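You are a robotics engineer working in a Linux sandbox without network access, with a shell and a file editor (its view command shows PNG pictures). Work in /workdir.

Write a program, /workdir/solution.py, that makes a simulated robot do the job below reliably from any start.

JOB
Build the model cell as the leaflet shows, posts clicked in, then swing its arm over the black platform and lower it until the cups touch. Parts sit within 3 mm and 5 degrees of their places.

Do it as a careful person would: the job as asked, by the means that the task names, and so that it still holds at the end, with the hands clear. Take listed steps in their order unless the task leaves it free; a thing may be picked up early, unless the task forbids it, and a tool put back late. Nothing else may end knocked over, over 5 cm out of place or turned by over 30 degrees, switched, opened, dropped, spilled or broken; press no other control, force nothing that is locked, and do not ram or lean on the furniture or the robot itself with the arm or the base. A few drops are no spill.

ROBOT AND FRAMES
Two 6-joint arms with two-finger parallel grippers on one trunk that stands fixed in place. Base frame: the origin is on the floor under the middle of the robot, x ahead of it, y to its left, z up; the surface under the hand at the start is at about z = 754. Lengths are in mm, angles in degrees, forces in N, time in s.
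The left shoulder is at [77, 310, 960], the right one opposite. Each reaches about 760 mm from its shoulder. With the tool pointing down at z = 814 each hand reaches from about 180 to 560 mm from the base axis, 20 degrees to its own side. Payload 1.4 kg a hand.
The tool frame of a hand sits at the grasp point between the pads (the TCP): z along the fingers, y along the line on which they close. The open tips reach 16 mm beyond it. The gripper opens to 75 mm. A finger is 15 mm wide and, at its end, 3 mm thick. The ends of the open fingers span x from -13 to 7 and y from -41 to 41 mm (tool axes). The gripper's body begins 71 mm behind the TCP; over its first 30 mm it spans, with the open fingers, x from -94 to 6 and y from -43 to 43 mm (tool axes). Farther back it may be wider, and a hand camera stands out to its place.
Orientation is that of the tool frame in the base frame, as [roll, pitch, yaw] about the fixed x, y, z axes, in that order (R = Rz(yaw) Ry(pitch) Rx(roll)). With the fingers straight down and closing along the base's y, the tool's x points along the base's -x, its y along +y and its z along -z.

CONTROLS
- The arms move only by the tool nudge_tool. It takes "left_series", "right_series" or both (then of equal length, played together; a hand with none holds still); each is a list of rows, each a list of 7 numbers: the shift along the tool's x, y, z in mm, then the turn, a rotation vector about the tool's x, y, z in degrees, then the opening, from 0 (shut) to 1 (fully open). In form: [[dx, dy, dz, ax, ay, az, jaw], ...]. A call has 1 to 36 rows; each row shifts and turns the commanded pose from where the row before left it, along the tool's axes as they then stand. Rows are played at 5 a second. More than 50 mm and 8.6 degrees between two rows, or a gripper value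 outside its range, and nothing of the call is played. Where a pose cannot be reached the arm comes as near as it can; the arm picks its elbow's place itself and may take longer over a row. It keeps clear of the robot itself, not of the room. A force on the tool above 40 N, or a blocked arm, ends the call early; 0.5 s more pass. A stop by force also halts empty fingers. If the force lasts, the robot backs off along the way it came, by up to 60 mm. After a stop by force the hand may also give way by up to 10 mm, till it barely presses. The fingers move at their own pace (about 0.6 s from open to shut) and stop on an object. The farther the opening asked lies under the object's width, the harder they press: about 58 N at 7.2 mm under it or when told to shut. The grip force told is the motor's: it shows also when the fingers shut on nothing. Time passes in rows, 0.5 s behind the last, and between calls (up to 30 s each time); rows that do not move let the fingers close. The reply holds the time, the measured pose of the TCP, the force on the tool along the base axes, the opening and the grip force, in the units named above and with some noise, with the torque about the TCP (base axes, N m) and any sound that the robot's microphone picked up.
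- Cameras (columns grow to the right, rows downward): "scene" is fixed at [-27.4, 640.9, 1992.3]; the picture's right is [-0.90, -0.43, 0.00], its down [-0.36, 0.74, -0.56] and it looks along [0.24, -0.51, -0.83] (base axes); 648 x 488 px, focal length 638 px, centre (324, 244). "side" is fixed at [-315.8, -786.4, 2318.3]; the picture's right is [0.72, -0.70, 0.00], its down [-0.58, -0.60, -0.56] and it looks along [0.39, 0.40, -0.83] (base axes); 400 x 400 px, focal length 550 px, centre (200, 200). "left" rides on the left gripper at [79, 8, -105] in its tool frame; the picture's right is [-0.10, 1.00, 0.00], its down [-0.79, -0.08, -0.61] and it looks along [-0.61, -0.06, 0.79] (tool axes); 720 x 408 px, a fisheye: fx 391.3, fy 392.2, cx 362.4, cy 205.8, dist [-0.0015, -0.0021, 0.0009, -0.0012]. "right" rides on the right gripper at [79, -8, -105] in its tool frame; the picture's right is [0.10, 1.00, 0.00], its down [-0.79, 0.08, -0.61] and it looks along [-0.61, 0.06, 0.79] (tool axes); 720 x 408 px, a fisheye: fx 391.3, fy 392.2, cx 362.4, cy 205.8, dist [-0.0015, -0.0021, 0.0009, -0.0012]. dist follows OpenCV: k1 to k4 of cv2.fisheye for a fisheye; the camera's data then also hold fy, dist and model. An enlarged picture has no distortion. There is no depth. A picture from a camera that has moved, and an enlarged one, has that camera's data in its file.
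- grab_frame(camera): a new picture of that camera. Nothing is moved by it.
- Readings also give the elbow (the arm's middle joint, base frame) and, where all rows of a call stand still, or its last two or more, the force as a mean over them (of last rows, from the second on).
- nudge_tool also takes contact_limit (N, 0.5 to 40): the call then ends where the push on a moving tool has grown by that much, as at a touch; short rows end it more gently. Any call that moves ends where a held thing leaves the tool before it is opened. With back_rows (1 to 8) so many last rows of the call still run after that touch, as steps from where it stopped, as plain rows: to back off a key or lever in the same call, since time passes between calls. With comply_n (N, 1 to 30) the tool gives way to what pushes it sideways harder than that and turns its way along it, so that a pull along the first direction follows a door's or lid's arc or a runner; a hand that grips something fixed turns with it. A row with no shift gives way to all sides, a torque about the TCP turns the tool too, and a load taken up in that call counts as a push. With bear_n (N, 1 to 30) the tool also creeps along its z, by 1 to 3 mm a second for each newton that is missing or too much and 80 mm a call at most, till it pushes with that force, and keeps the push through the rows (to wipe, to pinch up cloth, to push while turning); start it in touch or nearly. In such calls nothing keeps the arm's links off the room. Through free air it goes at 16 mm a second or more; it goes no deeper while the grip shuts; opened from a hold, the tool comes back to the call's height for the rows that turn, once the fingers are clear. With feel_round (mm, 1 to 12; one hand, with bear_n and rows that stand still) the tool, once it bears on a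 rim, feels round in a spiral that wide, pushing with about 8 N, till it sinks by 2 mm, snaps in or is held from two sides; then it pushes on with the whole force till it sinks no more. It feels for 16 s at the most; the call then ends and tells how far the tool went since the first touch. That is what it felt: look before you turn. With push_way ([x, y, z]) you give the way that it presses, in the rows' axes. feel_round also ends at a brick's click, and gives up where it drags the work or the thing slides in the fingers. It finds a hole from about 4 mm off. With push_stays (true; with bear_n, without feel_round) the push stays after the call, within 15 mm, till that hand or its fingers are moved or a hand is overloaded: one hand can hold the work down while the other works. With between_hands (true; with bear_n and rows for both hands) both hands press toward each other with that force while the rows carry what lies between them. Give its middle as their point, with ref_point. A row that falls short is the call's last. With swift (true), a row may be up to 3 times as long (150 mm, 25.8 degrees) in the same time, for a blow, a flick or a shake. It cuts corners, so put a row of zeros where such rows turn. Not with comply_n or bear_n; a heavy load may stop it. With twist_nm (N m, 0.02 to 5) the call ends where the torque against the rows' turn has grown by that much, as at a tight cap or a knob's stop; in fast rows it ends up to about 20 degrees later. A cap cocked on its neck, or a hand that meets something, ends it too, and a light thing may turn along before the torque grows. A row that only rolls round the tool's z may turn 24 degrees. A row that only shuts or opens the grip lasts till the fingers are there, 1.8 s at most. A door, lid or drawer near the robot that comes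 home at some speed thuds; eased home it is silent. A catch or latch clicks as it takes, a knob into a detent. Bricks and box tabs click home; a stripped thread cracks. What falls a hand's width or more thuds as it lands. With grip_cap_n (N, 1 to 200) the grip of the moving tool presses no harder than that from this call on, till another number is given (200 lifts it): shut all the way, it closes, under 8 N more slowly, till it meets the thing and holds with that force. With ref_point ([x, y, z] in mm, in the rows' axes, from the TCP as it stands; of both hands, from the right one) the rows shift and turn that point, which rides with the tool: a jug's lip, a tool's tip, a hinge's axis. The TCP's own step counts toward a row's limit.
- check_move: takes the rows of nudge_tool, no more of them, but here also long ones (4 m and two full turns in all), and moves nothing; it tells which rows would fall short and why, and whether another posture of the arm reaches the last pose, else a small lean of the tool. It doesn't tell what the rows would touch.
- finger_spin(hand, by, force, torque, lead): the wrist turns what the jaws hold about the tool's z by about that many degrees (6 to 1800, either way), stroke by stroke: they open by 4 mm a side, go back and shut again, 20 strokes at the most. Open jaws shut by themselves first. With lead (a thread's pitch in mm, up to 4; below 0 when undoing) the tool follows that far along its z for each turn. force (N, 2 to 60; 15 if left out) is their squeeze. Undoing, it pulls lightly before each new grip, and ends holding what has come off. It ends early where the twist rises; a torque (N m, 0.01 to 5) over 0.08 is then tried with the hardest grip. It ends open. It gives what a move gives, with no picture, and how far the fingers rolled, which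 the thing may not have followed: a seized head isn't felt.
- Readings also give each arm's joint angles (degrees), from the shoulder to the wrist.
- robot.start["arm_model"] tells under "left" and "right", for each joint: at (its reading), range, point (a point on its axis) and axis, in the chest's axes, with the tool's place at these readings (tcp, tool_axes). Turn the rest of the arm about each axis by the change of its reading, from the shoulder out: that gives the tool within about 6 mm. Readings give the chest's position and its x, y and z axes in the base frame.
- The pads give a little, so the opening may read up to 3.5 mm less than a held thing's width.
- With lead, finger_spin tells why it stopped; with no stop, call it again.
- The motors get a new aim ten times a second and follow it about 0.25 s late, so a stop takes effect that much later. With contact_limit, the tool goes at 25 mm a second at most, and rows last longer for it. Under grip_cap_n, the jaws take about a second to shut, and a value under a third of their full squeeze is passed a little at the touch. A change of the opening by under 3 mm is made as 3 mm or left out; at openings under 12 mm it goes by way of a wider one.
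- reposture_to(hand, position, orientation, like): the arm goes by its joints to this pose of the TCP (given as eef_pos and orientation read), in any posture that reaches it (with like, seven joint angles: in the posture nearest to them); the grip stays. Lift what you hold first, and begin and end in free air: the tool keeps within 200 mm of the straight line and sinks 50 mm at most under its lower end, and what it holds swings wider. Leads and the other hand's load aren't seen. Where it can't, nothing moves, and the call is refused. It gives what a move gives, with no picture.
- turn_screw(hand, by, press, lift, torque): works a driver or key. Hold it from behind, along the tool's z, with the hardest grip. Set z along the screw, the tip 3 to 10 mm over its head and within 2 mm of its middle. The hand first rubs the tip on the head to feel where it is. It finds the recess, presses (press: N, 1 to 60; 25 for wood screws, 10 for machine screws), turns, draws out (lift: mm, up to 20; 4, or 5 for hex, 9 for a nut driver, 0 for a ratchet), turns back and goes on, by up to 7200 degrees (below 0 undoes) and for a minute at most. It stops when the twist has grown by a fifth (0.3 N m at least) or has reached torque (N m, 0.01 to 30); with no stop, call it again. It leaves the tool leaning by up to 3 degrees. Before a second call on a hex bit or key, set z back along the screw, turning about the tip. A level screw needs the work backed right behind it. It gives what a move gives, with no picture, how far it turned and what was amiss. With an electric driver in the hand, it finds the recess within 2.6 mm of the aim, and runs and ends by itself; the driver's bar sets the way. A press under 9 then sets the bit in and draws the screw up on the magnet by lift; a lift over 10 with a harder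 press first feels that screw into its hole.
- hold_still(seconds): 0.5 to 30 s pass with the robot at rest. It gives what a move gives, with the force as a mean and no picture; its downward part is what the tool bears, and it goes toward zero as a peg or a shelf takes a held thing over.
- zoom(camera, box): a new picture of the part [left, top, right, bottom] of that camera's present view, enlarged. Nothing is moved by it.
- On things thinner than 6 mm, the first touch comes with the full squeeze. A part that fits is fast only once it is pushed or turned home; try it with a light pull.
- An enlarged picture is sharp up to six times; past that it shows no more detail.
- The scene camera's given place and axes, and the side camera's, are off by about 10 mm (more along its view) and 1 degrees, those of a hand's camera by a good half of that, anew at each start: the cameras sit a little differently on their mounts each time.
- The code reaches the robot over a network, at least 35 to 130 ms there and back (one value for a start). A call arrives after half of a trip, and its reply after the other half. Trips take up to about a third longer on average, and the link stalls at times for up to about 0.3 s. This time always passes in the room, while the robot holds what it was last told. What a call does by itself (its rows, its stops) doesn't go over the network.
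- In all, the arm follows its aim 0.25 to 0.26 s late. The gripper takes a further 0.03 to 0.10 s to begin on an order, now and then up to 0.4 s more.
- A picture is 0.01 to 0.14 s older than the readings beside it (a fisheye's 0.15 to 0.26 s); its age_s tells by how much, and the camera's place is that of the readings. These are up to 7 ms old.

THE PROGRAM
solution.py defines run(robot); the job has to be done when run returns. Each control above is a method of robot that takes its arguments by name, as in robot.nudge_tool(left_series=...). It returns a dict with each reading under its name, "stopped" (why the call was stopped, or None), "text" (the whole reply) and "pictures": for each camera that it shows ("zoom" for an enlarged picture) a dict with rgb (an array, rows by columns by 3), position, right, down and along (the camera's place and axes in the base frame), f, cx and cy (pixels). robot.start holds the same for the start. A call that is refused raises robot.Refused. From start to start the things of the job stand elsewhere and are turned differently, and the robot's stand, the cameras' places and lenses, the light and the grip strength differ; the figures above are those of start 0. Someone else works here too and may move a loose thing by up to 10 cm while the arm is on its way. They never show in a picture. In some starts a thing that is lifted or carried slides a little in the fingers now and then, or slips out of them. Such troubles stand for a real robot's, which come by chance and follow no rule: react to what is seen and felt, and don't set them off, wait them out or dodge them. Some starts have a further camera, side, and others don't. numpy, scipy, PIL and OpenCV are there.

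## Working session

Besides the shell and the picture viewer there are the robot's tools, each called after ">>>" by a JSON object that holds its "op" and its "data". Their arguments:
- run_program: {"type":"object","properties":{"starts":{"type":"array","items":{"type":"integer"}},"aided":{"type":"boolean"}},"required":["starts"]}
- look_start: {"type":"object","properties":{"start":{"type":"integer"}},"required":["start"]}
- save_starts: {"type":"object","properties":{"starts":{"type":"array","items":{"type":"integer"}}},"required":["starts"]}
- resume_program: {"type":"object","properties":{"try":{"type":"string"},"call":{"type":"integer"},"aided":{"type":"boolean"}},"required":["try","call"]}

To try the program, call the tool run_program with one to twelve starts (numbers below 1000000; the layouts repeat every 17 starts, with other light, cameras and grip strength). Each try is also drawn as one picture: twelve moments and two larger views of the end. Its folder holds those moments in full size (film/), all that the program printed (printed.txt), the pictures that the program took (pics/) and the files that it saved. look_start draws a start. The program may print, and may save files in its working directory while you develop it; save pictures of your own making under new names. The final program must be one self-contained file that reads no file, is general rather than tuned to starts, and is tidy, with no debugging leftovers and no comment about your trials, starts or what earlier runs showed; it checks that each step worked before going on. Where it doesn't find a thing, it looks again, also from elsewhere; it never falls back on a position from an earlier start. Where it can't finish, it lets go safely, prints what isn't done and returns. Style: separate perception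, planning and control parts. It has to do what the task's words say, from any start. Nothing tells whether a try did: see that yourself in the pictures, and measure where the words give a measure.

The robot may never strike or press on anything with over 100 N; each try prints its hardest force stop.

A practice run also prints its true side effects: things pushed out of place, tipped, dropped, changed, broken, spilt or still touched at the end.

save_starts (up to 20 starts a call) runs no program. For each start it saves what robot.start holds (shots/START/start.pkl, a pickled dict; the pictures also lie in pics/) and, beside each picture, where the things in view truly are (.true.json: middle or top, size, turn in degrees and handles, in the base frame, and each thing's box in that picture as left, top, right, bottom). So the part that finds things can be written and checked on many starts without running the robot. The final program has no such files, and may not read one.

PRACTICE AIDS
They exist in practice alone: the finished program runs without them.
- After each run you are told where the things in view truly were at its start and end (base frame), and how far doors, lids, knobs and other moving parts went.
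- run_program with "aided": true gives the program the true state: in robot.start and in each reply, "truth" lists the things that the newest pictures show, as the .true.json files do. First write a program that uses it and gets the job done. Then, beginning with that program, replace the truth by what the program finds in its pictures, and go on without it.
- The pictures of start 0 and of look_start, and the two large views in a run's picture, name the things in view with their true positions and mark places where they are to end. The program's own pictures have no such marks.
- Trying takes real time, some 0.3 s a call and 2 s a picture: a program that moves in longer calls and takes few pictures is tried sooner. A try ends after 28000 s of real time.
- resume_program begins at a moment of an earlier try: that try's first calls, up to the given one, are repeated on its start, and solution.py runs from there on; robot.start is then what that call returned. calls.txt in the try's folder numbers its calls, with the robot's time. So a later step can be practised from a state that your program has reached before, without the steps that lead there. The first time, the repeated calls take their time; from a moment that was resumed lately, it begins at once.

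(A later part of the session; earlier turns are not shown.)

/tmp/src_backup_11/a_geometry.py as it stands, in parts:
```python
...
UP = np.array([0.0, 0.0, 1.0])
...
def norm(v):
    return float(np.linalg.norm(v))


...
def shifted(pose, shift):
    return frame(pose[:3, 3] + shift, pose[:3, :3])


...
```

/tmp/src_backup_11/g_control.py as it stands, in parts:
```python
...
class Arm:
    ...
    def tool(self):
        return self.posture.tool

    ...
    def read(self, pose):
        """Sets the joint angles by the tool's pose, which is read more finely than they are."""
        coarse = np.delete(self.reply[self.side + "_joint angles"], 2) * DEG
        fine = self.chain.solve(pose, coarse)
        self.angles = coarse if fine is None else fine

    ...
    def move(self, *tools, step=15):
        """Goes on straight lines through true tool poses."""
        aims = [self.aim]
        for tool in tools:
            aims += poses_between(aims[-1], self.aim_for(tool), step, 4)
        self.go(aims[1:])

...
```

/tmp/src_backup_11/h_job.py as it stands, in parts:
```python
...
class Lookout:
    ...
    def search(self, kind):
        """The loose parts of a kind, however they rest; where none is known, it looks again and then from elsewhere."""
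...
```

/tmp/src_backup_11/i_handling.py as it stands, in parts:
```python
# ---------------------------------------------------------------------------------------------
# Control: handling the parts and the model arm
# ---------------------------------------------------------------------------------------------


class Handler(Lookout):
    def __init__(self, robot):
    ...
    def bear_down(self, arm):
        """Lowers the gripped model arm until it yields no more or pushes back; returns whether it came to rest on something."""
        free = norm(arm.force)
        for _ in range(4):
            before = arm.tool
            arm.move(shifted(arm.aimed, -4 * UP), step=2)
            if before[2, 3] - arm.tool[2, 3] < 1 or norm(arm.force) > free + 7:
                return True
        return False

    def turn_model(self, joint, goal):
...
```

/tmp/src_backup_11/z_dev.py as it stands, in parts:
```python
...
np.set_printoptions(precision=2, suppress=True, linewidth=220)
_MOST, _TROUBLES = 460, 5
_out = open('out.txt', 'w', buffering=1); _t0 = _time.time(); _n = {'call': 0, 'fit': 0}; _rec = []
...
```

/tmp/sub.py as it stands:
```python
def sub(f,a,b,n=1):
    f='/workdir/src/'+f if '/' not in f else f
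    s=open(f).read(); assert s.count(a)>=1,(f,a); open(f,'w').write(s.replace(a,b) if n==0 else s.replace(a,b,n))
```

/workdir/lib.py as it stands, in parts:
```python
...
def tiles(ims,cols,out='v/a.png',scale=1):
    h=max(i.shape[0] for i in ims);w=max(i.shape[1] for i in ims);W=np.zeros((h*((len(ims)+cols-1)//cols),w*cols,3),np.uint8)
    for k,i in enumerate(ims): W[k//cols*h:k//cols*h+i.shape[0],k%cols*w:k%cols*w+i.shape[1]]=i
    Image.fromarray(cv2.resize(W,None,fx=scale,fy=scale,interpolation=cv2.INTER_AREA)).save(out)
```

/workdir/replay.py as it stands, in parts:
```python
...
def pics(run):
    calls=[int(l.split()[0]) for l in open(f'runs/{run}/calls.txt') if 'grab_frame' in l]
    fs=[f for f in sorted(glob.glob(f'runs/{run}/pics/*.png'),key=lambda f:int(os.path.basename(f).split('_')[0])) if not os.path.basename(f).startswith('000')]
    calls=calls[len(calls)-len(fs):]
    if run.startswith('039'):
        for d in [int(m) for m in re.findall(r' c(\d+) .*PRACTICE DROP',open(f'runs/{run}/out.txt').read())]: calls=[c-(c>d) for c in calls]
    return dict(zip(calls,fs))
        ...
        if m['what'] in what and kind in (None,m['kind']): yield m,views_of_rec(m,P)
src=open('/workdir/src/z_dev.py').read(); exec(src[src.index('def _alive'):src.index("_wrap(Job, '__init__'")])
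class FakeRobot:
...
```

>>> {"op": "run_program", "data": {"starts": [76,77,78,79,80,81,82,83,84,86,87,88], "aided": false}}

```text
start 76: the program ran to its end; ended at 447 s after 248 calls; force stops 0; side effects: none; picture: runs/043_start76/film.png
truly, at the start (base frame, mm): model platform middle [462.0, -356.0, 749.0], turned 40.0 degrees; model cheese middle [335.0, 272.0, 755.0], turned -42.0 degrees; model cheese middle [459.0, 315.0, 755.0], turned -61.0 degrees; model cheese middle [640.0, 230.0, 755.0], turned 53.0 degrees; magazine post middle [540.0, 318.0, 808.0], turned -90.0 degrees; magazine post middle [540.0, 270.0, 808.0], turned -90.0 degrees; magazine post middle [540.0, 222.0, 808.0], turned -90.0 degrees; model arm middle [508.0, -46.0, 907.0], turned to 35.0 degrees (shut -6.0, open 40.0); model arm turret middle [496.0, -15.0, 803.0], turned to 70.0 degrees (shut -25.0, open 85.0)
truly, at the end (base frame, mm): model platform middle [403.0, -143.0, 763.0], turned 52.0 degrees; model cheese middle [420.0, 95.0, 769.0], turned 33.0 degrees; model cheese middle [420.0, 94.0, 799.0], turned 13.0 degrees; model cheese middle [420.0, 94.0, 829.0], turned 8.0 degrees; magazine post middle [403.0, 66.0, 809.0], turned -30.0 degrees; magazine post middle [403.0, 124.0, 809.0], turned -150.0 degrees; magazine post middle [453.0, 95.0, 809.0], turned 180.0 degrees; model arm middle [450.0, -83.0, 884.0], turned to -0.1 degrees (shut -6.0, open 40.0)
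truly, parts that move: model arm turns from -6 (shut) to 40 (open) degrees: 35 at the start, -0.1 to 35.1 on the way, -0.1 at the end; model arm turret turns from -25 (shut) to 85 (open) degrees: 70 at the start, -0.2 to 70.4 on the way, 0.1 at the end
The cell is built and its arm is lowered.

start 77: the program ran to its end; ended at 469 s after 244 calls; force stops 0; side effects: none; picture: runs/043_start77/film.png
truly, at the start (base frame, mm): model platform middle [359.0, -409.0, 749.0], turned 46.0 degrees; model cheese middle [568.0, 232.0, 755.0], turned 18.0 degrees; model cheese middle [395.0, 167.0, 755.0], turned -136.0 degrees; model cheese middle [296.0, 110.0, 755.0], turned 142.0 degrees; magazine post middle [490.0, 218.0, 808.0], turned -90.0 degrees; magazine post middle [490.0, 170.0, 808.0], turned -90.0 degrees; magazine post middle [490.0, 122.0, 808.0], turned -90.0 degrees; model arm middle [458.0, -146.0, 907.0], turned to 35.0 degrees (shut -6.0, open 40.0); model arm turret middle [446.0, -115.0, 803.0], turned to 70.0 degrees (shut -25.0, open 85.0); model cell leaflet middle [734.0, -100.0, 873.0], turned -87.0 degrees
truly, at the end (base frame, mm): model platform middle [353.0, -243.0, 763.0], turned 52.0 degrees; model cheese middle [370.0, -5.0, 829.0], turned 49.0 degrees; model cheese middle [370.0, -5.0, 799.0], turned -152.0 degrees; model cheese middle [370.0, -5.0, 769.0], turned 172.0 degrees; magazine post middle [353.0, -34.0, 809.0], turned -17.0 degrees; magazine post middle [353.0, 24.0, 809.0], turned -60.0 degrees; magazine post middle [403.0, -5.0, 809.0], turned -165.0 degrees; model arm middle [401.0, -183.0, 884.0], turned to 0.2 degrees (shut -6.0, open 40.0); model arm turret middle [454.0,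 -122.0, 803.0], turned to 0.8 degrees (shut -25.0, open 85.0)
truly, parts that move: model arm turns from -6 (shut) to 40 (open) degrees: 35 at the start, 0.2 to 35 on the way, 0.2 at the end; model arm turret turns from -25 (shut) to 85 (open) degrees: 70 at the start, -0.1 to 70 on the way, 0.8 at the end
The cell is built and its arm is lowered.

start 78: the program ran to its end; ended at 928 s after 467 calls; force stops 0; side effects: none; picture: runs/043_start78/film.png
truly, at the start (base frame, mm): model platform middle [310.0, -483.0, 749.0], turned -175.0 degrees; model cheese middle [374.0, 119.0, 755.0], turned -38.0 degrees; model cheese middle [279.0, 183.0, 755.0], turned -173.0 degrees; model cheese middle [225.0, 62.0, 755.0], turned -52.0 degrees; magazine post middle [490.0, 218.0, 808.0], turned -90.0 degrees; magazine post middle [490.0, 170.0, 808.0], turned -90.0 degrees; magazine post middle [490.0, 122.0, 808.0], turned -90.0 degrees; model arm middle [458.0, -146.0, 907.0], turned to 35.0 degrees (shut -6.0, open 40.0); model arm turret middle [446.0, -115.0, 803.0], turned to 70.0 degrees (shut -25.0, open 85.0)
truly, at the end (base frame, mm): model platform middle [353.0, -244.0, 763.0], turned -128.0 degrees; model cheese middle [370.0, -5.0, 769.0], turned 97.0 degrees; model cheese middle [370.0, -6.0, 829.0], turned -113.0 degrees; model cheese middle [370.0, -4.0, 799.0], turned -22.0 degrees; magazine post middle [353.0, -34.0, 809.0], turned 50.0 degrees; magazine post middle [353.0, 24.0, 809.0], turned -75.0 degrees; magazine post middle [403.0, -5.0, 809.0], turned -163.0 degrees; model arm middle [400.0, -183.0, 884.0], turned to -0.1 degrees (shut -6.0, open 40.0)
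truly, parts that move: model arm turns from -6 (shut) to 40 (open) degrees: 35 at the start, -0.1 to 35.2 on the way, -0.1 at the end; model arm turret turns from -25 (shut) to 85 (open) degrees: 70 at the start, -0.2 to 70.3 on the way, 0.3 at the end
The cell is built and its arm is lowered.

start 79: the program ran to its end; ended at 455 s after 251 calls; force stops 0; side effects: none; picture: runs/043_start79/film.png
truly, at the start (base frame, mm): model platform middle [383.0, -317.0, 749.0], turned 34.0 degrees; model cheese middle [290.0, 34.0, 755.0], turned 9.0 degrees; model cheese middle [399.0, 359.0, 755.0], turned 103.0 degrees; model cheese middle [644.0, 280.0, 755.0], turned -180.0 degrees; magazine post middle [540.0, 318.0, 808.0], turned -90.0 degrees; magazine post middle [540.0, 270.0, 808.0], turned -90.0 degrees; magazine post middle [540.0, 222.0, 808.0], turned -90.0 degrees; model arm middle [508.0, -46.0, 907.0], turned to 35.0 degrees (shut -6.0, open 40.0); model arm turret middle [496.0, -15.0, 803.0], turned to 70.0 degrees (shut -25.0, open 85.0)
truly, at the end (base frame, mm): model platform middle [403.0, -143.0, 763.0], turned 52.0 degrees; model cheese middle [419.0, 96.0, 769.0], turned 130.0 degrees; model cheese middle [419.0, 96.0, 799.0], turned 73.0 degrees; model cheese middle [420.0, 94.0, 829.0], turned 178.0 degrees; magazine post middle [403.0, 66.0, 809.0], turned -30.0 degrees; magazine post middle [403.0, 124.0, 809.0], turned -106.0 degrees; magazine post middle [453.0, 95.0, 809.0], turned 135.0 degrees
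truly, parts that move: model arm turns from -6 (shut) to 40 (open) degrees: 35 at the start, -0.1 to 35.3 on the way, -0.1 at the end; model arm turret turns from -25 (shut) to 85 (open) degrees: 70 at the start, -0.1 to 70 on the way, 0.3 at the end
The cell is built and its arm is lowered.

start 80: the program ran to its end; ended at 490 s after 253 calls; force stops 0; side effects: none; picture: runs/043_start80/film.png
truly, at the start (base frame, mm): model platform middle [382.0, -380.0, 749.0], turned 140.0 degrees; model cheese middle [416.0, 373.0, 755.0], turned 146.0 degrees; model cheese middle [313.0, 171.0, 755.0], turned -111.0 degrees; model cheese middle [500.0, 41.0, 755.0], turned -47.0 degrees; magazine post middle [440.0, 268.0, 808.0], turned -90.0 degrees; magazine post middle [440.0, 220.0, 808.0], turned -90.0 degrees; magazine post middle [440.0, 172.0, 808.0], turned -90.0 degrees; model arm middle [408.0, -96.0, 907.0], turned to 35.0 degrees (shut -6.0, open 40.0); model arm turret middle [396.0, -65.0, 803.0], turned to 70.0 degrees (shut -25.0, open 85.0)
truly, at the end (base frame, mm): model platform middle [303.0, -193.0, 763.0], turned 52.0 degrees; model cheese middle [319.0, 45.0, 829.0], turned 57.0 degrees; model cheese middle [319.0, 45.0, 769.0], turned 10.0 degrees; model cheese middle [319.0, 46.0, 799.0], turned 14.0 degrees; magazine post middle [303.0, 16.0, 809.0], turned -30.0 degrees; magazine post middle [303.0, 74.0, 809.0], turned -75.0 degrees; magazine post middle [353.0, 45.0, 809.0], turned 180.0 degrees; model arm middle [350.0, -133.0, 884.0], turned to -0.1 degrees (shut -6.0, open 40.0)
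truly, parts that move: model arm turns from -6 (shut) to 40 (open) degrees: 35 at the start, -0.1 to 35 on the way, -0.1 at the end; model arm turret turns from -25 (shut) to 85 (open) degrees: 70 at the start, -0.6 to 70.4 on the way, 0 at the end
The cell is built and its arm is lowered.

start 81: the program ran to its end; ended at 570 s after 307 calls; force stops 0; side effects: none; picture: runs/043_start81/film.png
truly, at the start (base frame, mm): model platform middle [399.0, -516.0, 749.0], turned -145.0 degrees; model cheese middle [316.0, 80.0, 755.0], turned -88.0 degrees; model cheese middle [350.0, 269.0, 755.0], turned -104.0 degrees; model cheese middle [561.0, 119.0, 755.0], turned 98.0 degrees; magazine post middle [440.0, 168.0, 808.0], turned -90.0 degrees; magazine post middle [440.0, 120.0, 808.0], turned -90.0 degrees; magazine post middle [440.0, 72.0, 808.0], turned -90.0 degrees; model arm middle [408.0, -196.0, 907.0], turned to 35.0 degrees (shut -6.0, open 40.0); model arm turret middle [396.0, -165.0, 803.0], turned to 70.0 degrees (shut -25.0, open 85.0); model cell leaflet middle [646.0, -274.0, 873.0], turned -76.0 degrees
truly, at the end (base frame, mm): model platform middle [302.0, -292.0, 763.0], turned -128.0 degrees; model cheese middle [320.0, -55.0, 769.0], turned -88.0 degrees; model cheese middle [320.0, -55.0, 799.0], turned -104.0 degrees; model cheese middle [321.0, -55.0, 829.0], turned 99.0 degrees; magazine post middle [303.0, -84.0, 809.0], turned -33.0 degrees; magazine post middle [303.0, -26.0, 809.0], turned -60.0 degrees; magazine post middle [353.0, -55.0, 809.0], turned -123.0 degrees; model arm middle [349.0, -233.0, 884.0], turned to -0.1 degrees (shut -6.0, open 40.0); model arm turret middle [404.0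, -173.0, 803.0], turned to -0.6 degrees (shut -25.0, open 85.0)
truly, parts that move: model arm turns from -6 (shut) to 40 (open) degrees: 35 at the start, -0.1 to 36.4 on the way, -0.1 at the end; model arm turret turns from -25 (shut) to 85 (open) degrees: 70 at the start, -0.7 to 70.5 on the way, -0.6 at the end
The cell is built and its arm is lowered.

start 82: the program ran to its end; ended at 448 s after 242 calls; force stops 0; side effects: none; picture: runs/043_start82/film.png
truly, at the start (base frame, mm): model platform middle [337.0, -279.0, 749.0], turned -87.0 degrees; model cheese middle [242.0, 196.0, 755.0], turned -30.0 degrees; model cheese middle [587.0, 427.0, 755.0], turned -63.0 degrees; model cheese middle [357.0, 411.0, 755.0], turned -123.0 degrees; magazine post middle [490.0, 368.0, 808.0], turned -90.0 degrees; magazine post middle [490.0, 320.0, 808.0], turned -90.0 degrees; magazine post middle [490.0, 272.0, 808.0], turned -90.0 degrees; model arm middle [458.0, 4.0, 907.0], turned to 35.0 degrees (shut -6.0, open 40.0); model arm turret middle [446.0, 35.0, 803.0], turned to 70.0 degrees (shut -25.0, open 85.0); model cell leaflet middle [689.0, 82.0, 873.0], turned -80.0 degrees
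truly, at the end (base frame, mm): model platform middle [353.0, -92.0, 763.0], turned 52.0 degrees; model cheese middle [371.0, 146.0, 769.0], turned 90.0 degrees; model cheese middle [369.0, 145.0, 829.0], turned -62.0 degrees; model cheese middle [369.0, 146.0, 799.0], turned -168.0 degrees; magazine post middle [353.0, 116.0, 809.0], turned -29.0 degrees; magazine post middle [353.0, 174.0, 809.0], turned -75.0 degrees; magazine post middle [403.0, 145.0, 809.0], turned -135.0 degrees
truly, parts that move: model arm turns from -6 (shut) to 40 (open) degrees: 35 at the start, -0.1 to 35.9 on the way, -0.1 at the end; model arm turret turns from -25 (shut) to 85 (open) degrees: 70 at the start, 0.1 to 70.4 on the way, 0.3 at the end
The cell is built and its arm is lowered.

start 83: the program ran to its end; ended at 472 s after 254 calls; force stops 0; side effects: none; picture: runs/043_start83/film.png
truly, at the start (base frame, mm): model platform middle [446.0, -501.0, 749.0], turned -117.0 degrees; model cheese middle [254.0, 132.0, 755.0], turned -120.0 degrees; model cheese middle [553.0, 41.0, 755.0], turned -155.0 degrees; model cheese middle [439.0, 308.0, 755.0], turned 79.0 degrees; magazine post middle [490.0, 168.0, 808.0], turned -90.0 degrees; magazine post middle [490.0, 120.0, 808.0], turned -90.0 degrees; magazine post middle [490.0, 72.0, 808.0], turned -90.0 degrees; model arm middle [458.0, -196.0, 907.0], turned to 35.0 degrees (shut -6.0, open 40.0); model arm turret middle [446.0, -165.0, 803.0], turned to 70.0 degrees (shut -25.0, open 85.0)
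truly, at the end (base frame, mm): model platform middle [353.0, -293.0, 763.0], turned -128.0 degrees; model cheese middle [370.0, -56.0, 799.0], turned -59.0 degrees; model cheese middle [369.0, -55.0, 769.0], turned 145.0 degrees; model cheese middle [369.0, -54.0, 829.0], turned 33.0 degrees; magazine post middle [353.0, -84.0, 809.0], turned 75.0 degrees; magazine post middle [353.0, -26.0, 809.0], turned -89.0 degrees; magazine post middle [403.0, -55.0, 809.0], turned -105.0 degrees; model arm middle [400.0, -233.0, 884.0], turned to -0.1 degrees (shut -6.0, open 40.0); model arm turret middle [454.0, -172.0, 803.0], turned to 0.3 degrees (shut -25.0, open 85.0)
truly, parts that move: model arm turns from -6 (shut) to 40 (open) degrees: 35 at the start, -0.1 to 36.1 on the way, -0.1 at the end; model arm turret turns from -25 (shut) to 85 (open) degrees: 70 at the start, -0.6 to 70.5 on the way, 0.3 at the end
The cell is built and its arm is lowered.

start 84: the program ran to its end; ended at 559 s after 284 calls; force stops 0; side effects: none; picture: runs/043_start84/film.png
truly, at the start (base frame, mm): model platform middle [376.0, -492.0, 749.0], turned 175.0 degrees; model cheese middle [493.0, 287.0, 755.0], turned 66.0 degrees; model cheese middle [307.0, 121.0, 755.0], turned -44.0 degrees; model cheese middle [310.0, 236.0, 755.0], turned -130.0 degrees; magazine post middle [490.0, 168.0, 808.0], turned -90.0 degrees; magazine post middle [490.0, 120.0, 808.0], turned -90.0 degrees; magazine post middle [490.0, 72.0, 808.0], turned -90.0 degrees; model arm middle [458.0, -196.0, 907.0], turned to 35.0 degrees (shut -6.0, open 40.0); model arm turret middle [446.0, -165.0, 803.0], turned to 70.0 degrees (shut -25.0, open 85.0); model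 cell leaflet middle [660.0, -219.0, 873.0], turned -102.0 degrees
truly, at the end (base frame, mm): model platform middle [353.0, -293.0, 763.0], turned -128.0 degrees; model cheese middle [371.0, -55.0, 829.0], turned 21.0 degrees; model cheese middle [370.0, -55.0, 769.0], turned -93.0 degrees; model cheese middle [370.0, -56.0, 799.0], turned -85.0 degrees; magazine post middle [353.0, -84.0, 809.0], turned -16.0 degrees; magazine post middle [353.0, -26.0, 809.0], turned -60.0 degrees; magazine post middle [403.0, -55.0, 809.0], turned -15.0 degrees; model arm middle [399.0, -233.0, 884.0], turned to -0.1 degrees (shut -6.0, open 40.0); model arm turret middle [454.0, -173.0, 803.0], turned to -0.8 degrees (shut -25.0, open 85.0)
truly, parts that move: model arm turns from -6 (shut) to 40 (open) degrees: 35 at the start, -0.1 to 35.4 on the way, -0.1 at the end; model arm turret turns from -25 (shut) to 85 (open) degrees: 70 at the start, -1.2 to 70 on the way, -0.8 at the end
The cell is built and its arm is lowered.

start 86: the program ran to its end; ended at 438 s after 238 calls; force stops 0; side effects: none; picture: runs/043_start86/film.png
truly, at the start (base frame, mm): model platform middle [378.0, -370.0, 749.0], turned -37.0 degrees; model cheese middle [349.0, 251.0, 755.0], turned -124.0 degrees; model cheese middle [564.0, 147.0, 755.0], turned 50.0 degrees; model cheese middle [574.0, 295.0, 755.0], turned -65.0 degrees; magazine post middle [490.0, 268.0, 808.0], turned -90.0 degrees; magazine post middle [490.0, 220.0, 808.0], turned -90.0 degrees; magazine post middle [490.0, 172.0, 808.0], turned -90.0 degrees; model arm middle [458.0, -96.0, 907.0], turned to 35.0 degrees (shut -6.0, open 40.0); model arm turret middle [446.0,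 -65.0, 803.0], turned to 70.0 degrees (shut -25.0, open 85.0); model cell leaflet middle [649.0, -190.0, 873.0], turned -84.0 degrees
truly, at the end (base frame, mm): model platform middle [353.0, -193.0, 763.0], turned -128.0 degrees; model cheese middle [370.0, 45.0, 769.0], turned -19.0 degrees; model cheese middle [370.0, 44.0, 799.0], turned 35.0 degrees; model cheese middle [370.0, 45.0, 829.0], turned -66.0 degrees; magazine post middle [353.0, 16.0, 809.0], turned 75.0 degrees; magazine post middle [353.0, 74.0, 809.0], turned -30.0 degrees; magazine post middle [403.0, 45.0, 809.0], turned -165.0 degrees; model arm middle [400.0, -133.0, 884.0], turned to -0.1 degrees (shut -6.0, open 40.0)
truly, parts that move: model arm turns from -6 (shut) to 40 (open) degrees: 35 at the start, -0.1 to 35.6 on the way, -0.1 at the end; model arm turret turns from -25 (shut) to 85 (open) degrees: 70 at the start, -0.5 to 70 on the way, 0 at the end
The cell is built and its arm is lowered.

start 87: the program ran to its end; ended at 495 s after 266 calls; force stops 0; side effects: none; picture: runs/043_start87/film.png
truly, at the start (base frame, mm): model platform middle [299.0, -465.0, 749.0], turned -131.0 degrees; model cheese middle [571.0, 146.0, 755.0], turned -88.0 degrees; model cheese middle [326.0, 212.0, 755.0], turned 40.0 degrees; model cheese middle [236.0, 265.0, 755.0], turned -63.0 degrees; magazine post middle [490.0, 218.0, 808.0], turned -90.0 degrees; magazine post middle [490.0, 170.0, 808.0], turned -90.0 degrees; magazine post middle [490.0, 122.0, 808.0], turned -90.0 degrees; model arm middle [458.0, -146.0, 907.0], turned to 35.0 degrees (shut -6.0, open 40.0); model arm turret middle [446.0, -115.0, 803.0], turned to 70.0 degrees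 (shut -25.0, open 85.0)
truly, at the end (base frame, mm): model platform middle [353.0, -243.0, 763.0], turned -127.0 degrees; model cheese middle [371.0, -6.0, 799.0], turned -28.0 degrees; model cheese middle [370.0, -6.0, 769.0], turned 115.0 degrees; model cheese middle [370.0, -4.0, 829.0], turned 12.0 degrees; magazine post middle [353.0, -34.0, 809.0], turned -16.0 degrees; magazine post middle [353.0, 24.0, 809.0], turned -60.0 degrees; magazine post middle [403.0, -5.0, 809.0], turned -164.0 degrees; model arm middle [400.0, -183.0, 884.0], turned to -0.1 degrees (shut -6.0, open 40.0); model arm turret middle [454.0, -122.0, 803.0], turned to 0.0 degrees (shut -25.0, open 85.0)
truly, parts that move: model arm turns from -6 (shut) to 40 (open) degrees: 35 at the start, -0.1 to 35 on the way, -0.1 at the end; model arm turret turns from -25 (shut) to 85 (open) degrees: 70 at the start, -0.7 to 70.1 on the way, 0 at the end
The cell is built and its arm is lowered.

start 88: the program ran to its end; ended at 462 s after 246 calls; force stops 0; side effects: none; picture: runs/043_start88/film.png
truly, at the start (base frame, mm): model platform middle [274.0, -458.0, 749.0], turned -31.0 degrees; model cheese middle [416.0, 76.0, 755.0], turned -7.0 degrees; model cheese middle [538.0, 290.0, 755.0], turned 45.0 degrees; model cheese middle [376.0, 315.0, 755.0], turned -64.0 degrees; magazine post middle [490.0, 168.0, 808.0], turned -90.0 degrees; magazine post middle [490.0, 120.0, 808.0], turned -90.0 degrees; magazine post middle [490.0, 72.0, 808.0], turned -90.0 degrees; model arm middle [458.0, -196.0, 907.0], turned to 35.0 degrees (shut -6.0, open 40.0); model arm turret middle [446.0, -165.0, 803.0], turned to 70.0 degrees (shut -25.0, open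 85.0); model cell leaflet middle [667.0, -174.0, 873.0], turned -98.0 degrees
truly, at the end (base frame, mm): model platform middle [353.0, -293.0, 763.0], turned 52.0 degrees; model cheese middle [370.0, -55.0, 769.0], turned -82.0 degrees; model cheese middle [369.0, -55.0, 829.0], turned -15.0 degrees; model cheese middle [370.0, -55.0, 799.0], turned -124.0 degrees; magazine post middle [353.0, -84.0, 809.0], turned -30.0 degrees; magazine post middle [353.0, -26.0, 809.0], turned -90.0 degrees; magazine post middle [403.0, -55.0, 809.0], turned -103.0 degrees; model arm middle [399.0, -233.0, 884.0], turned to -0.1 degrees (shut -6.0, open 40.0); model arm turret middle [454.0, -173.0, 803.0], turned to -0.3 degrees (shut -25.0, open 85.0)
truly, parts that move: model arm turns from -6 (shut) to 40 (open) degrees: 35 at the start, -0.1 to 35.6 on the way, -0.1 at the end; model arm turret turns from -25 (shut) to 85 (open) degrees: 70 at the start, -0.7 to 70.8 on the way, -0.3 at the end
The cell is built and its arm is lowered.
```

```bash
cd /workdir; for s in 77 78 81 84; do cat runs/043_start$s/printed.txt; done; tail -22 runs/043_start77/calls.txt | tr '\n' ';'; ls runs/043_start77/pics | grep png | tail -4
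```

```text
The cell is built and its arm is lowered.
The cell is built and its arm is lowered.
The cell is built and its arm is lowered.
The cell is built and its arm is lowered.
223 423.6 s nudge_tool;224 423.7 s grab_frame;225 434.4 s nudge_tool;226 434.4 s grab_frame;227 437.1 s nudge_tool;228 438.7 s nudge_tool;229 439.7 s nudge_tool;230 441.6 s nudge_tool;231 443.6 s nudge_tool;232 445.6 s nudge_tool;233 447.6 s nudge_tool;234 449.6 s nudge_tool;235 451.2 s nudge_tool;236 452.3 s nudge_tool;237 453.6 s nudge_tool;238 454.6 s nudge_tool;239 456.9 s nudge_tool;240 462.2 s nudge_tool;241 462.2 s grab_frame;242 465.6 s nudge_tool;243 465.6 s grab_frame;244 469.4 s nudge_tool;256_right.png
258_right.png
275_right.png
277_right.png
```

View /workdir/runs/043_start78/film.png

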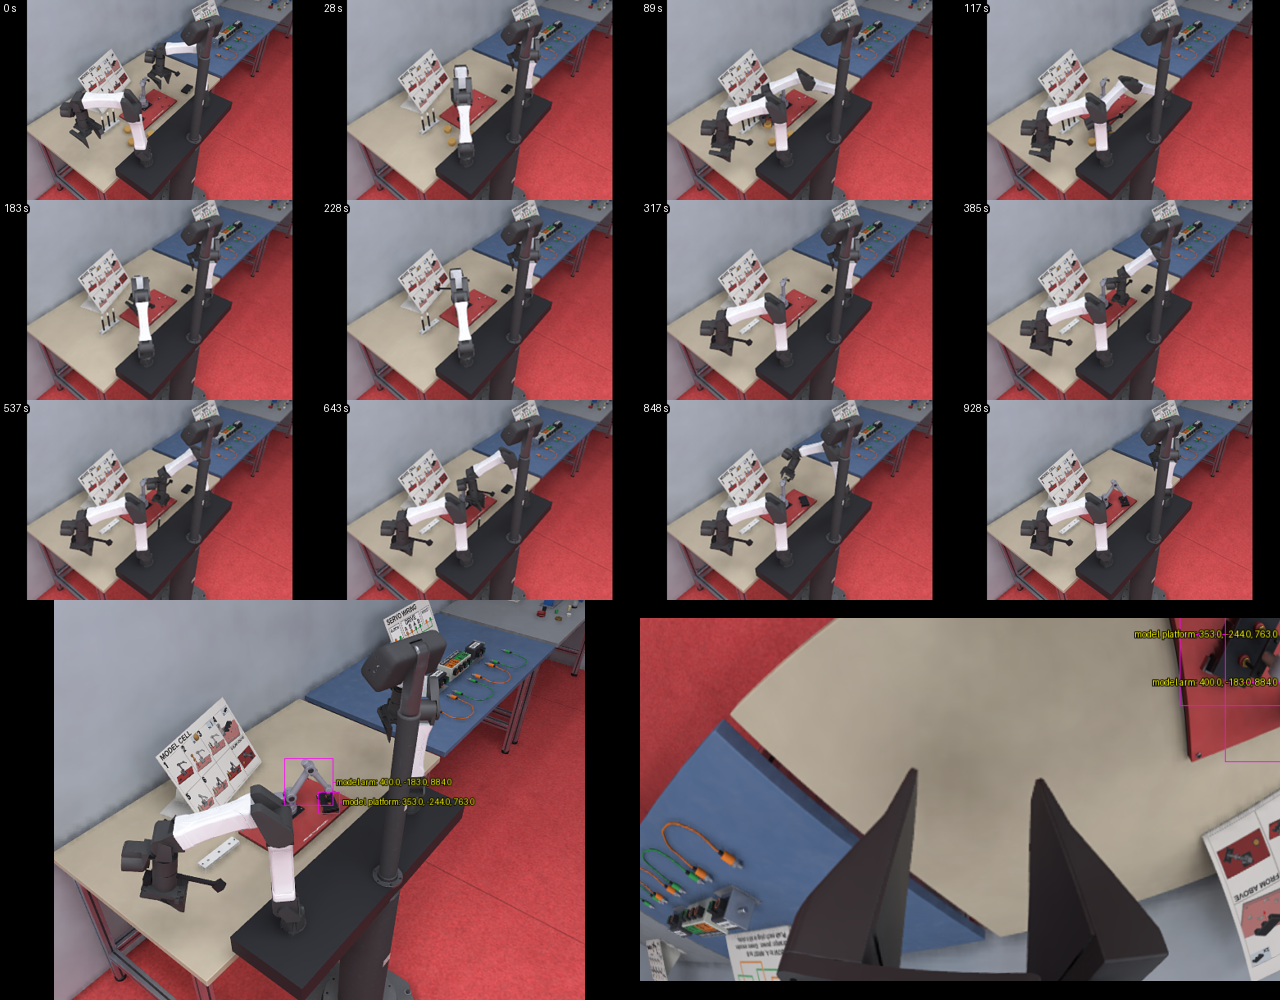

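View /workdir/runs/043_start77/film.png

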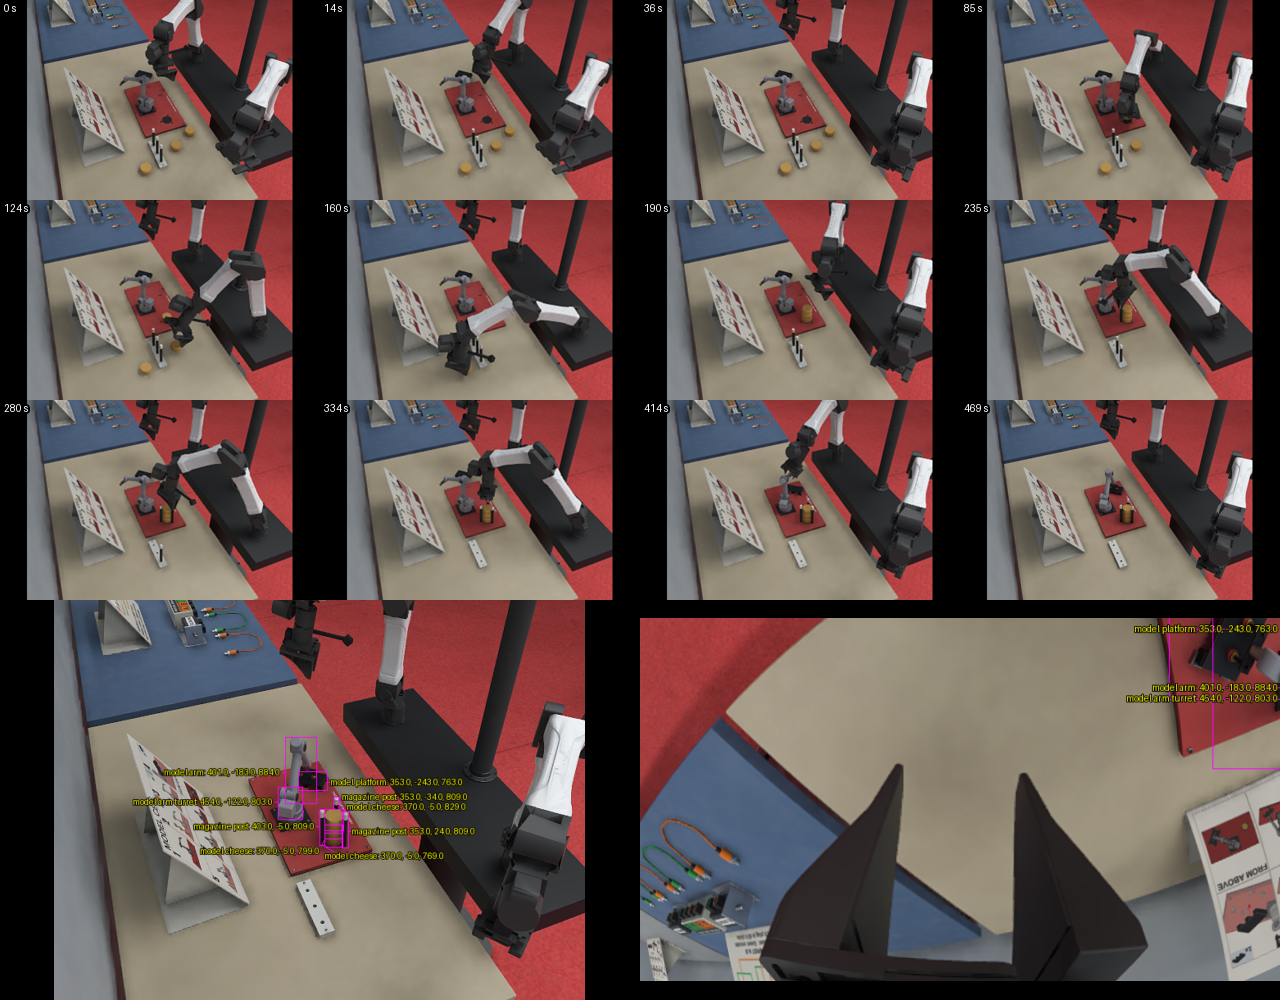

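```bash
cd /workdir && python3 - <<'EOF'
from replay import *
import subprocess
P=pics('043_start78')
T={int(l.split()[0]):float(l.split()[1]) for l in open('runs/043_start78/calls.txt')}
cs=[c for c in sorted(P) if 265<T[c]<800 and 'scene' not in P[c] and 'side' not in P[c]]
print(len(cs))
sel=cs[::3][:40]
ims=[]
for c in sel:
    im=cv2.resize(np.array(Image.open(P[c]).convert('RGB')),None,fx=.5,fy=.5,interpolation=cv2.INTER_AREA)
    cv2.putText(im,f'c{c} {T[c]:.0f}s {P[c].split("_")[-1][0]}',(3,14),0,.5,(0,255,0),1); ims.append(im)
tiles(ims,5)
EOF
```

```text
62
```

View /workdir/v/a.png

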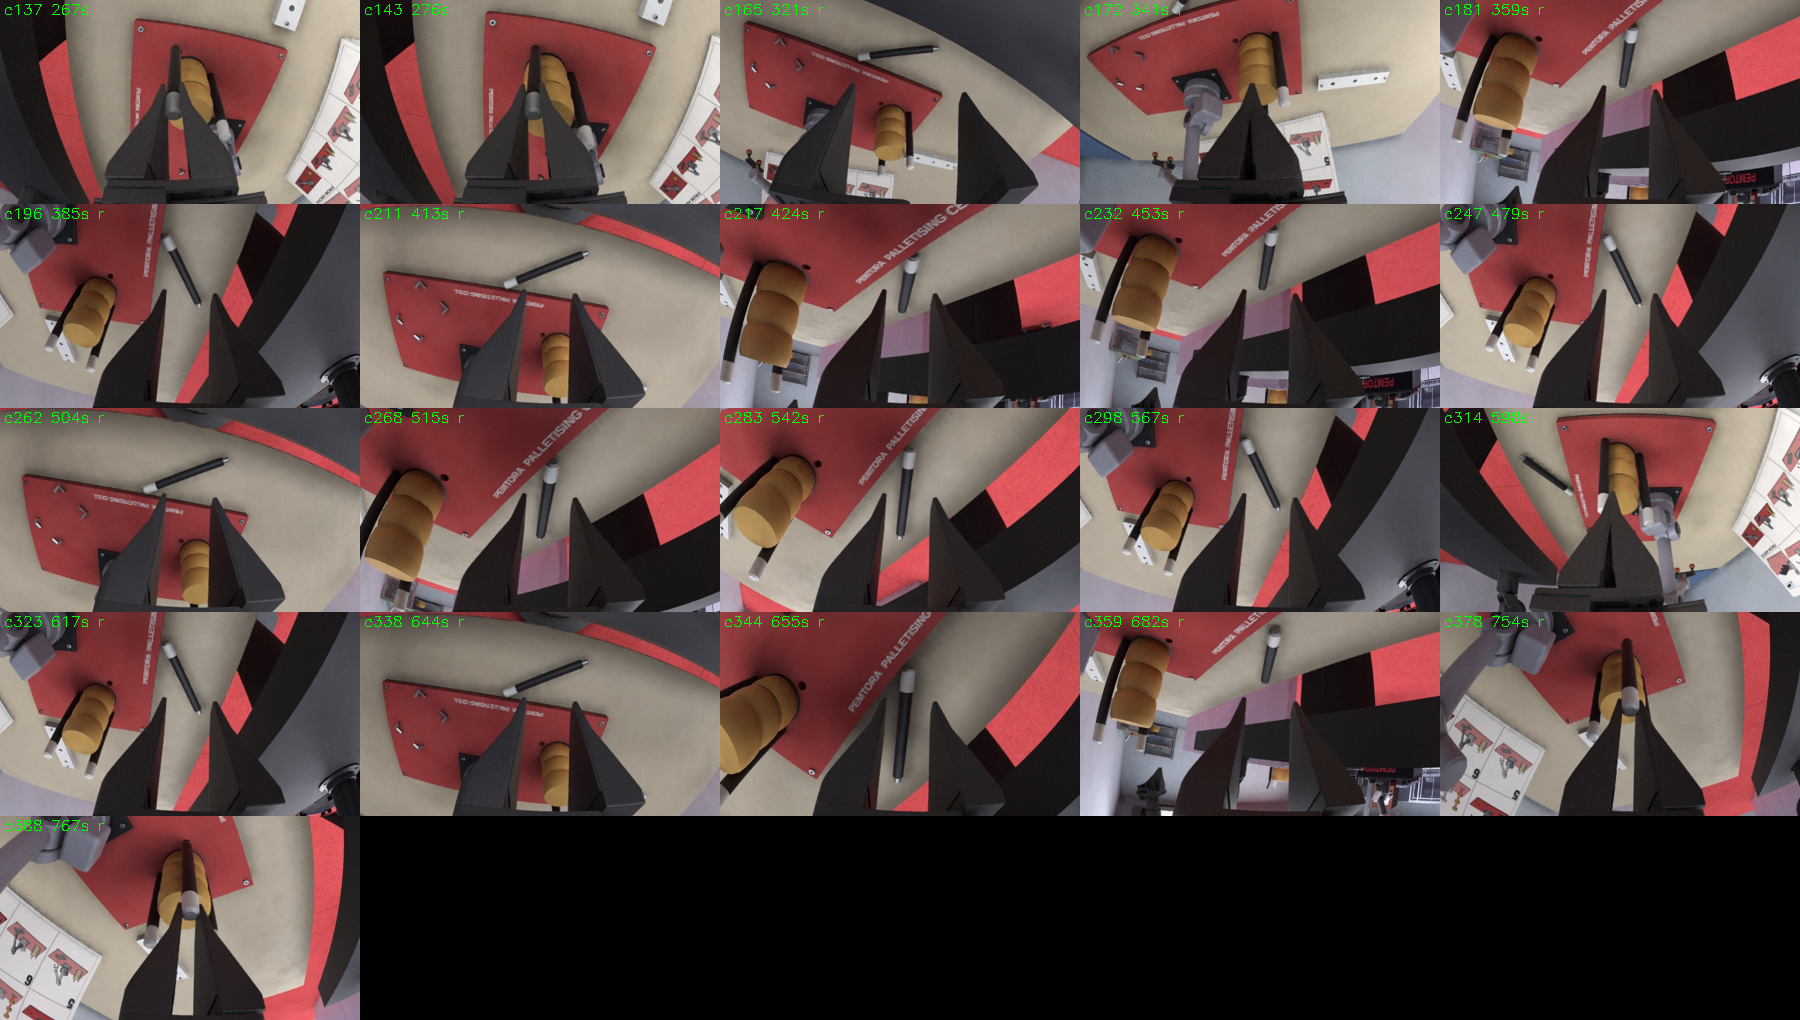

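```bash
cd /workdir && python3 - <<'EOF'
import re,glob
for f in sorted(glob.glob('runs/038_start*/out.txt'))[:12]+sorted(glob.glob('runs/042_start*/out.txt')):
    L=open(f).read().splitlines()
    k=[i for i,l in enumerate(L) if 'handhold' in l]
    if not k: continue
    seg=L[k[-1]:]
    j=[i for i,l in enumerate(seg) if ' setting ' in l]
    out=[]
    for l in seg[j[-1]-6:]:
        m=re.search(r'play . (\d+).*?p\[([^\]]*)\].*err \[([^\]]*)\].*F \[([^\]]*)\] w ([\d.]+)',l)
        if m:
            p,e,F=[list(map(float,m.group(i).split())) for i in (2,3,4)]
            out.append('z%.1f e%.0f F%.0f'%(p[2],sum(x*x for x in e)**.5,sum(x*x for x in F)**.5))
            if float(m.group(5))>28: break
        elif ' setting ' in l and (not out or not out[-1].startswith('[')): out.append('['+l.split('[')[-1].split()[-1].strip(']')+']')
    print(f.split('/')[1][4:],' '.join(out))
EOF
```

```text
start48 [1.52] z101.2 e4 F10 [0.75] z101.1 e6 F7 [0.75] z100.3 e9 F17 z100.7 e3 F5 z98.7 e1 F1 z97.4 e1 F1
start49 [4.06] z102.8 e3 F6 [1.66] z100.7 e2 F4 [0.67] z99.7 e5 F13 z99.9 e3 F6 z99.2 e2 F2 z98.6 e2 F1
start50 [3.99] z102.5 e2 F5 [] z100.7 e2 F3 [0.51] z99.2 e3 F8 z99.0 e7 F14 z99.1 e3 F3 z98.6 e2 F2 z97.3 e1 F1
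start51 [1.96] z102.5 e4 F3 [0.89] z100.3 e4 F3 [-0.12] z99.8 e6 F9 z99.9 e3 F1 z99.7 e3 F1 z99.4 e3 F0
start52 [3.59] z102.0 e2 F8 [1.13] z100.6 e2 F8 [0.45] z100.0 e5 F16 z100.0 e3 F8 z100.2 e3 F1 z100.2 e3 F0
start53 [1.36] z102.0 e3 F3 [] z100.9 e3 F2 [0.11] z100.5 e5 F9 z100.8 e3 F1 z100.9 e3 F2 z98.1 e2 F1
start54 [4.38] z103.4 e1 F2 [1.52] z101.7 e2 F3 [0.68] z100.9 e4 F7 z100.9 e2 F7 z101.0 e3 F2 z98.4 e1 F1
start55 [1.72] z102.4 e3 F4 [0.77] z101.3 e3 F4 [0.27] z100.6 e6 F11 z100.6 e3 F7 z100.8 e3 F1 z100.8 e3 F0
start56 [1.27] z99.6 e1 F2 [0.76] z98.1 e2 F3 [0.06] z97.7 e5 F9 z97.7 e3 F5 z96.4 e2 F1 z95.4 e1 F2
start57 [1.61] z99.6 e2 F2 [1.05] z98.2 e2 F2 [0.37] z97.3 e5 F9 z97.7 e3 F0 z97.8 e3 F1 z97.1 e2 F1
start58 [3.87] z102.1 e4 F5 [1.7] z99.6 e4 F5 [0.53] z98.6 e6 F10 z99.0 e3 F4 z99.2 e3 F1 z99.2 e3 F2
start59 [4.17] z104.0 e5 F7 [1.82] z103.8 e7 F8 [1.75] z103.2 e10 F14 z103.7 e3 F4 z101.8 e1 F1 z101.4 e1 F1
start102 [1.63] z101.1 e2 F2 [1.06] z99.2 e3 F1 [0.13] z98.3 e4 F6 z98.1 e3 F2 z97.6 e2 F1 z97.4 e2 F1
start85 [1.65] z102.1 e4 F4 [0.77] z100.4 e3 F6 [0.04] z100.2 e7 F14 z100.4 e3 F5 z100.6 e3 F1 z100.6 e3 F1
```

```bash
cd /workdir && python3 - <<'EOF'
from sub import sub
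sub('i_handling.py', """        free = norm(arm.force)
        for _ in range(4):
            before = arm.tool
            arm.move(shifted(arm.aimed, -4 * UP), step=2)
            if before[2, 3] - arm.tool[2, 3] < 1 or norm(arm.force) > free + 7:
                return True
        return False
""", """        heights = [np.inf, arm.tool[2, 3]]
        for _ in range(7):
            arm.move(shifted(arm.aimed, -3 * UP), step=1.5)
            heights.append(arm.tool[2, 3])
            if heights[-3] - heights[-1] < 0.8 or norm(arm.force) > LANDING_PUSH:
                return True
        return False
""")
sub('i_handling.py', """# ---------------------------------------------------------------------------------------------


class Handler""", """# ---------------------------------------------------------------------------------------------

LANDING_PUSH = 18.0  # more than the friction in the model's joints and in the robot's


class Handler""")
sub('z_dev.py', "_MOST, _TROUBLES = 460, 5", "_MOST, _TROUBLES = 560, 6")
EOF
./build.sh
```

```text
2483 solution.py
```

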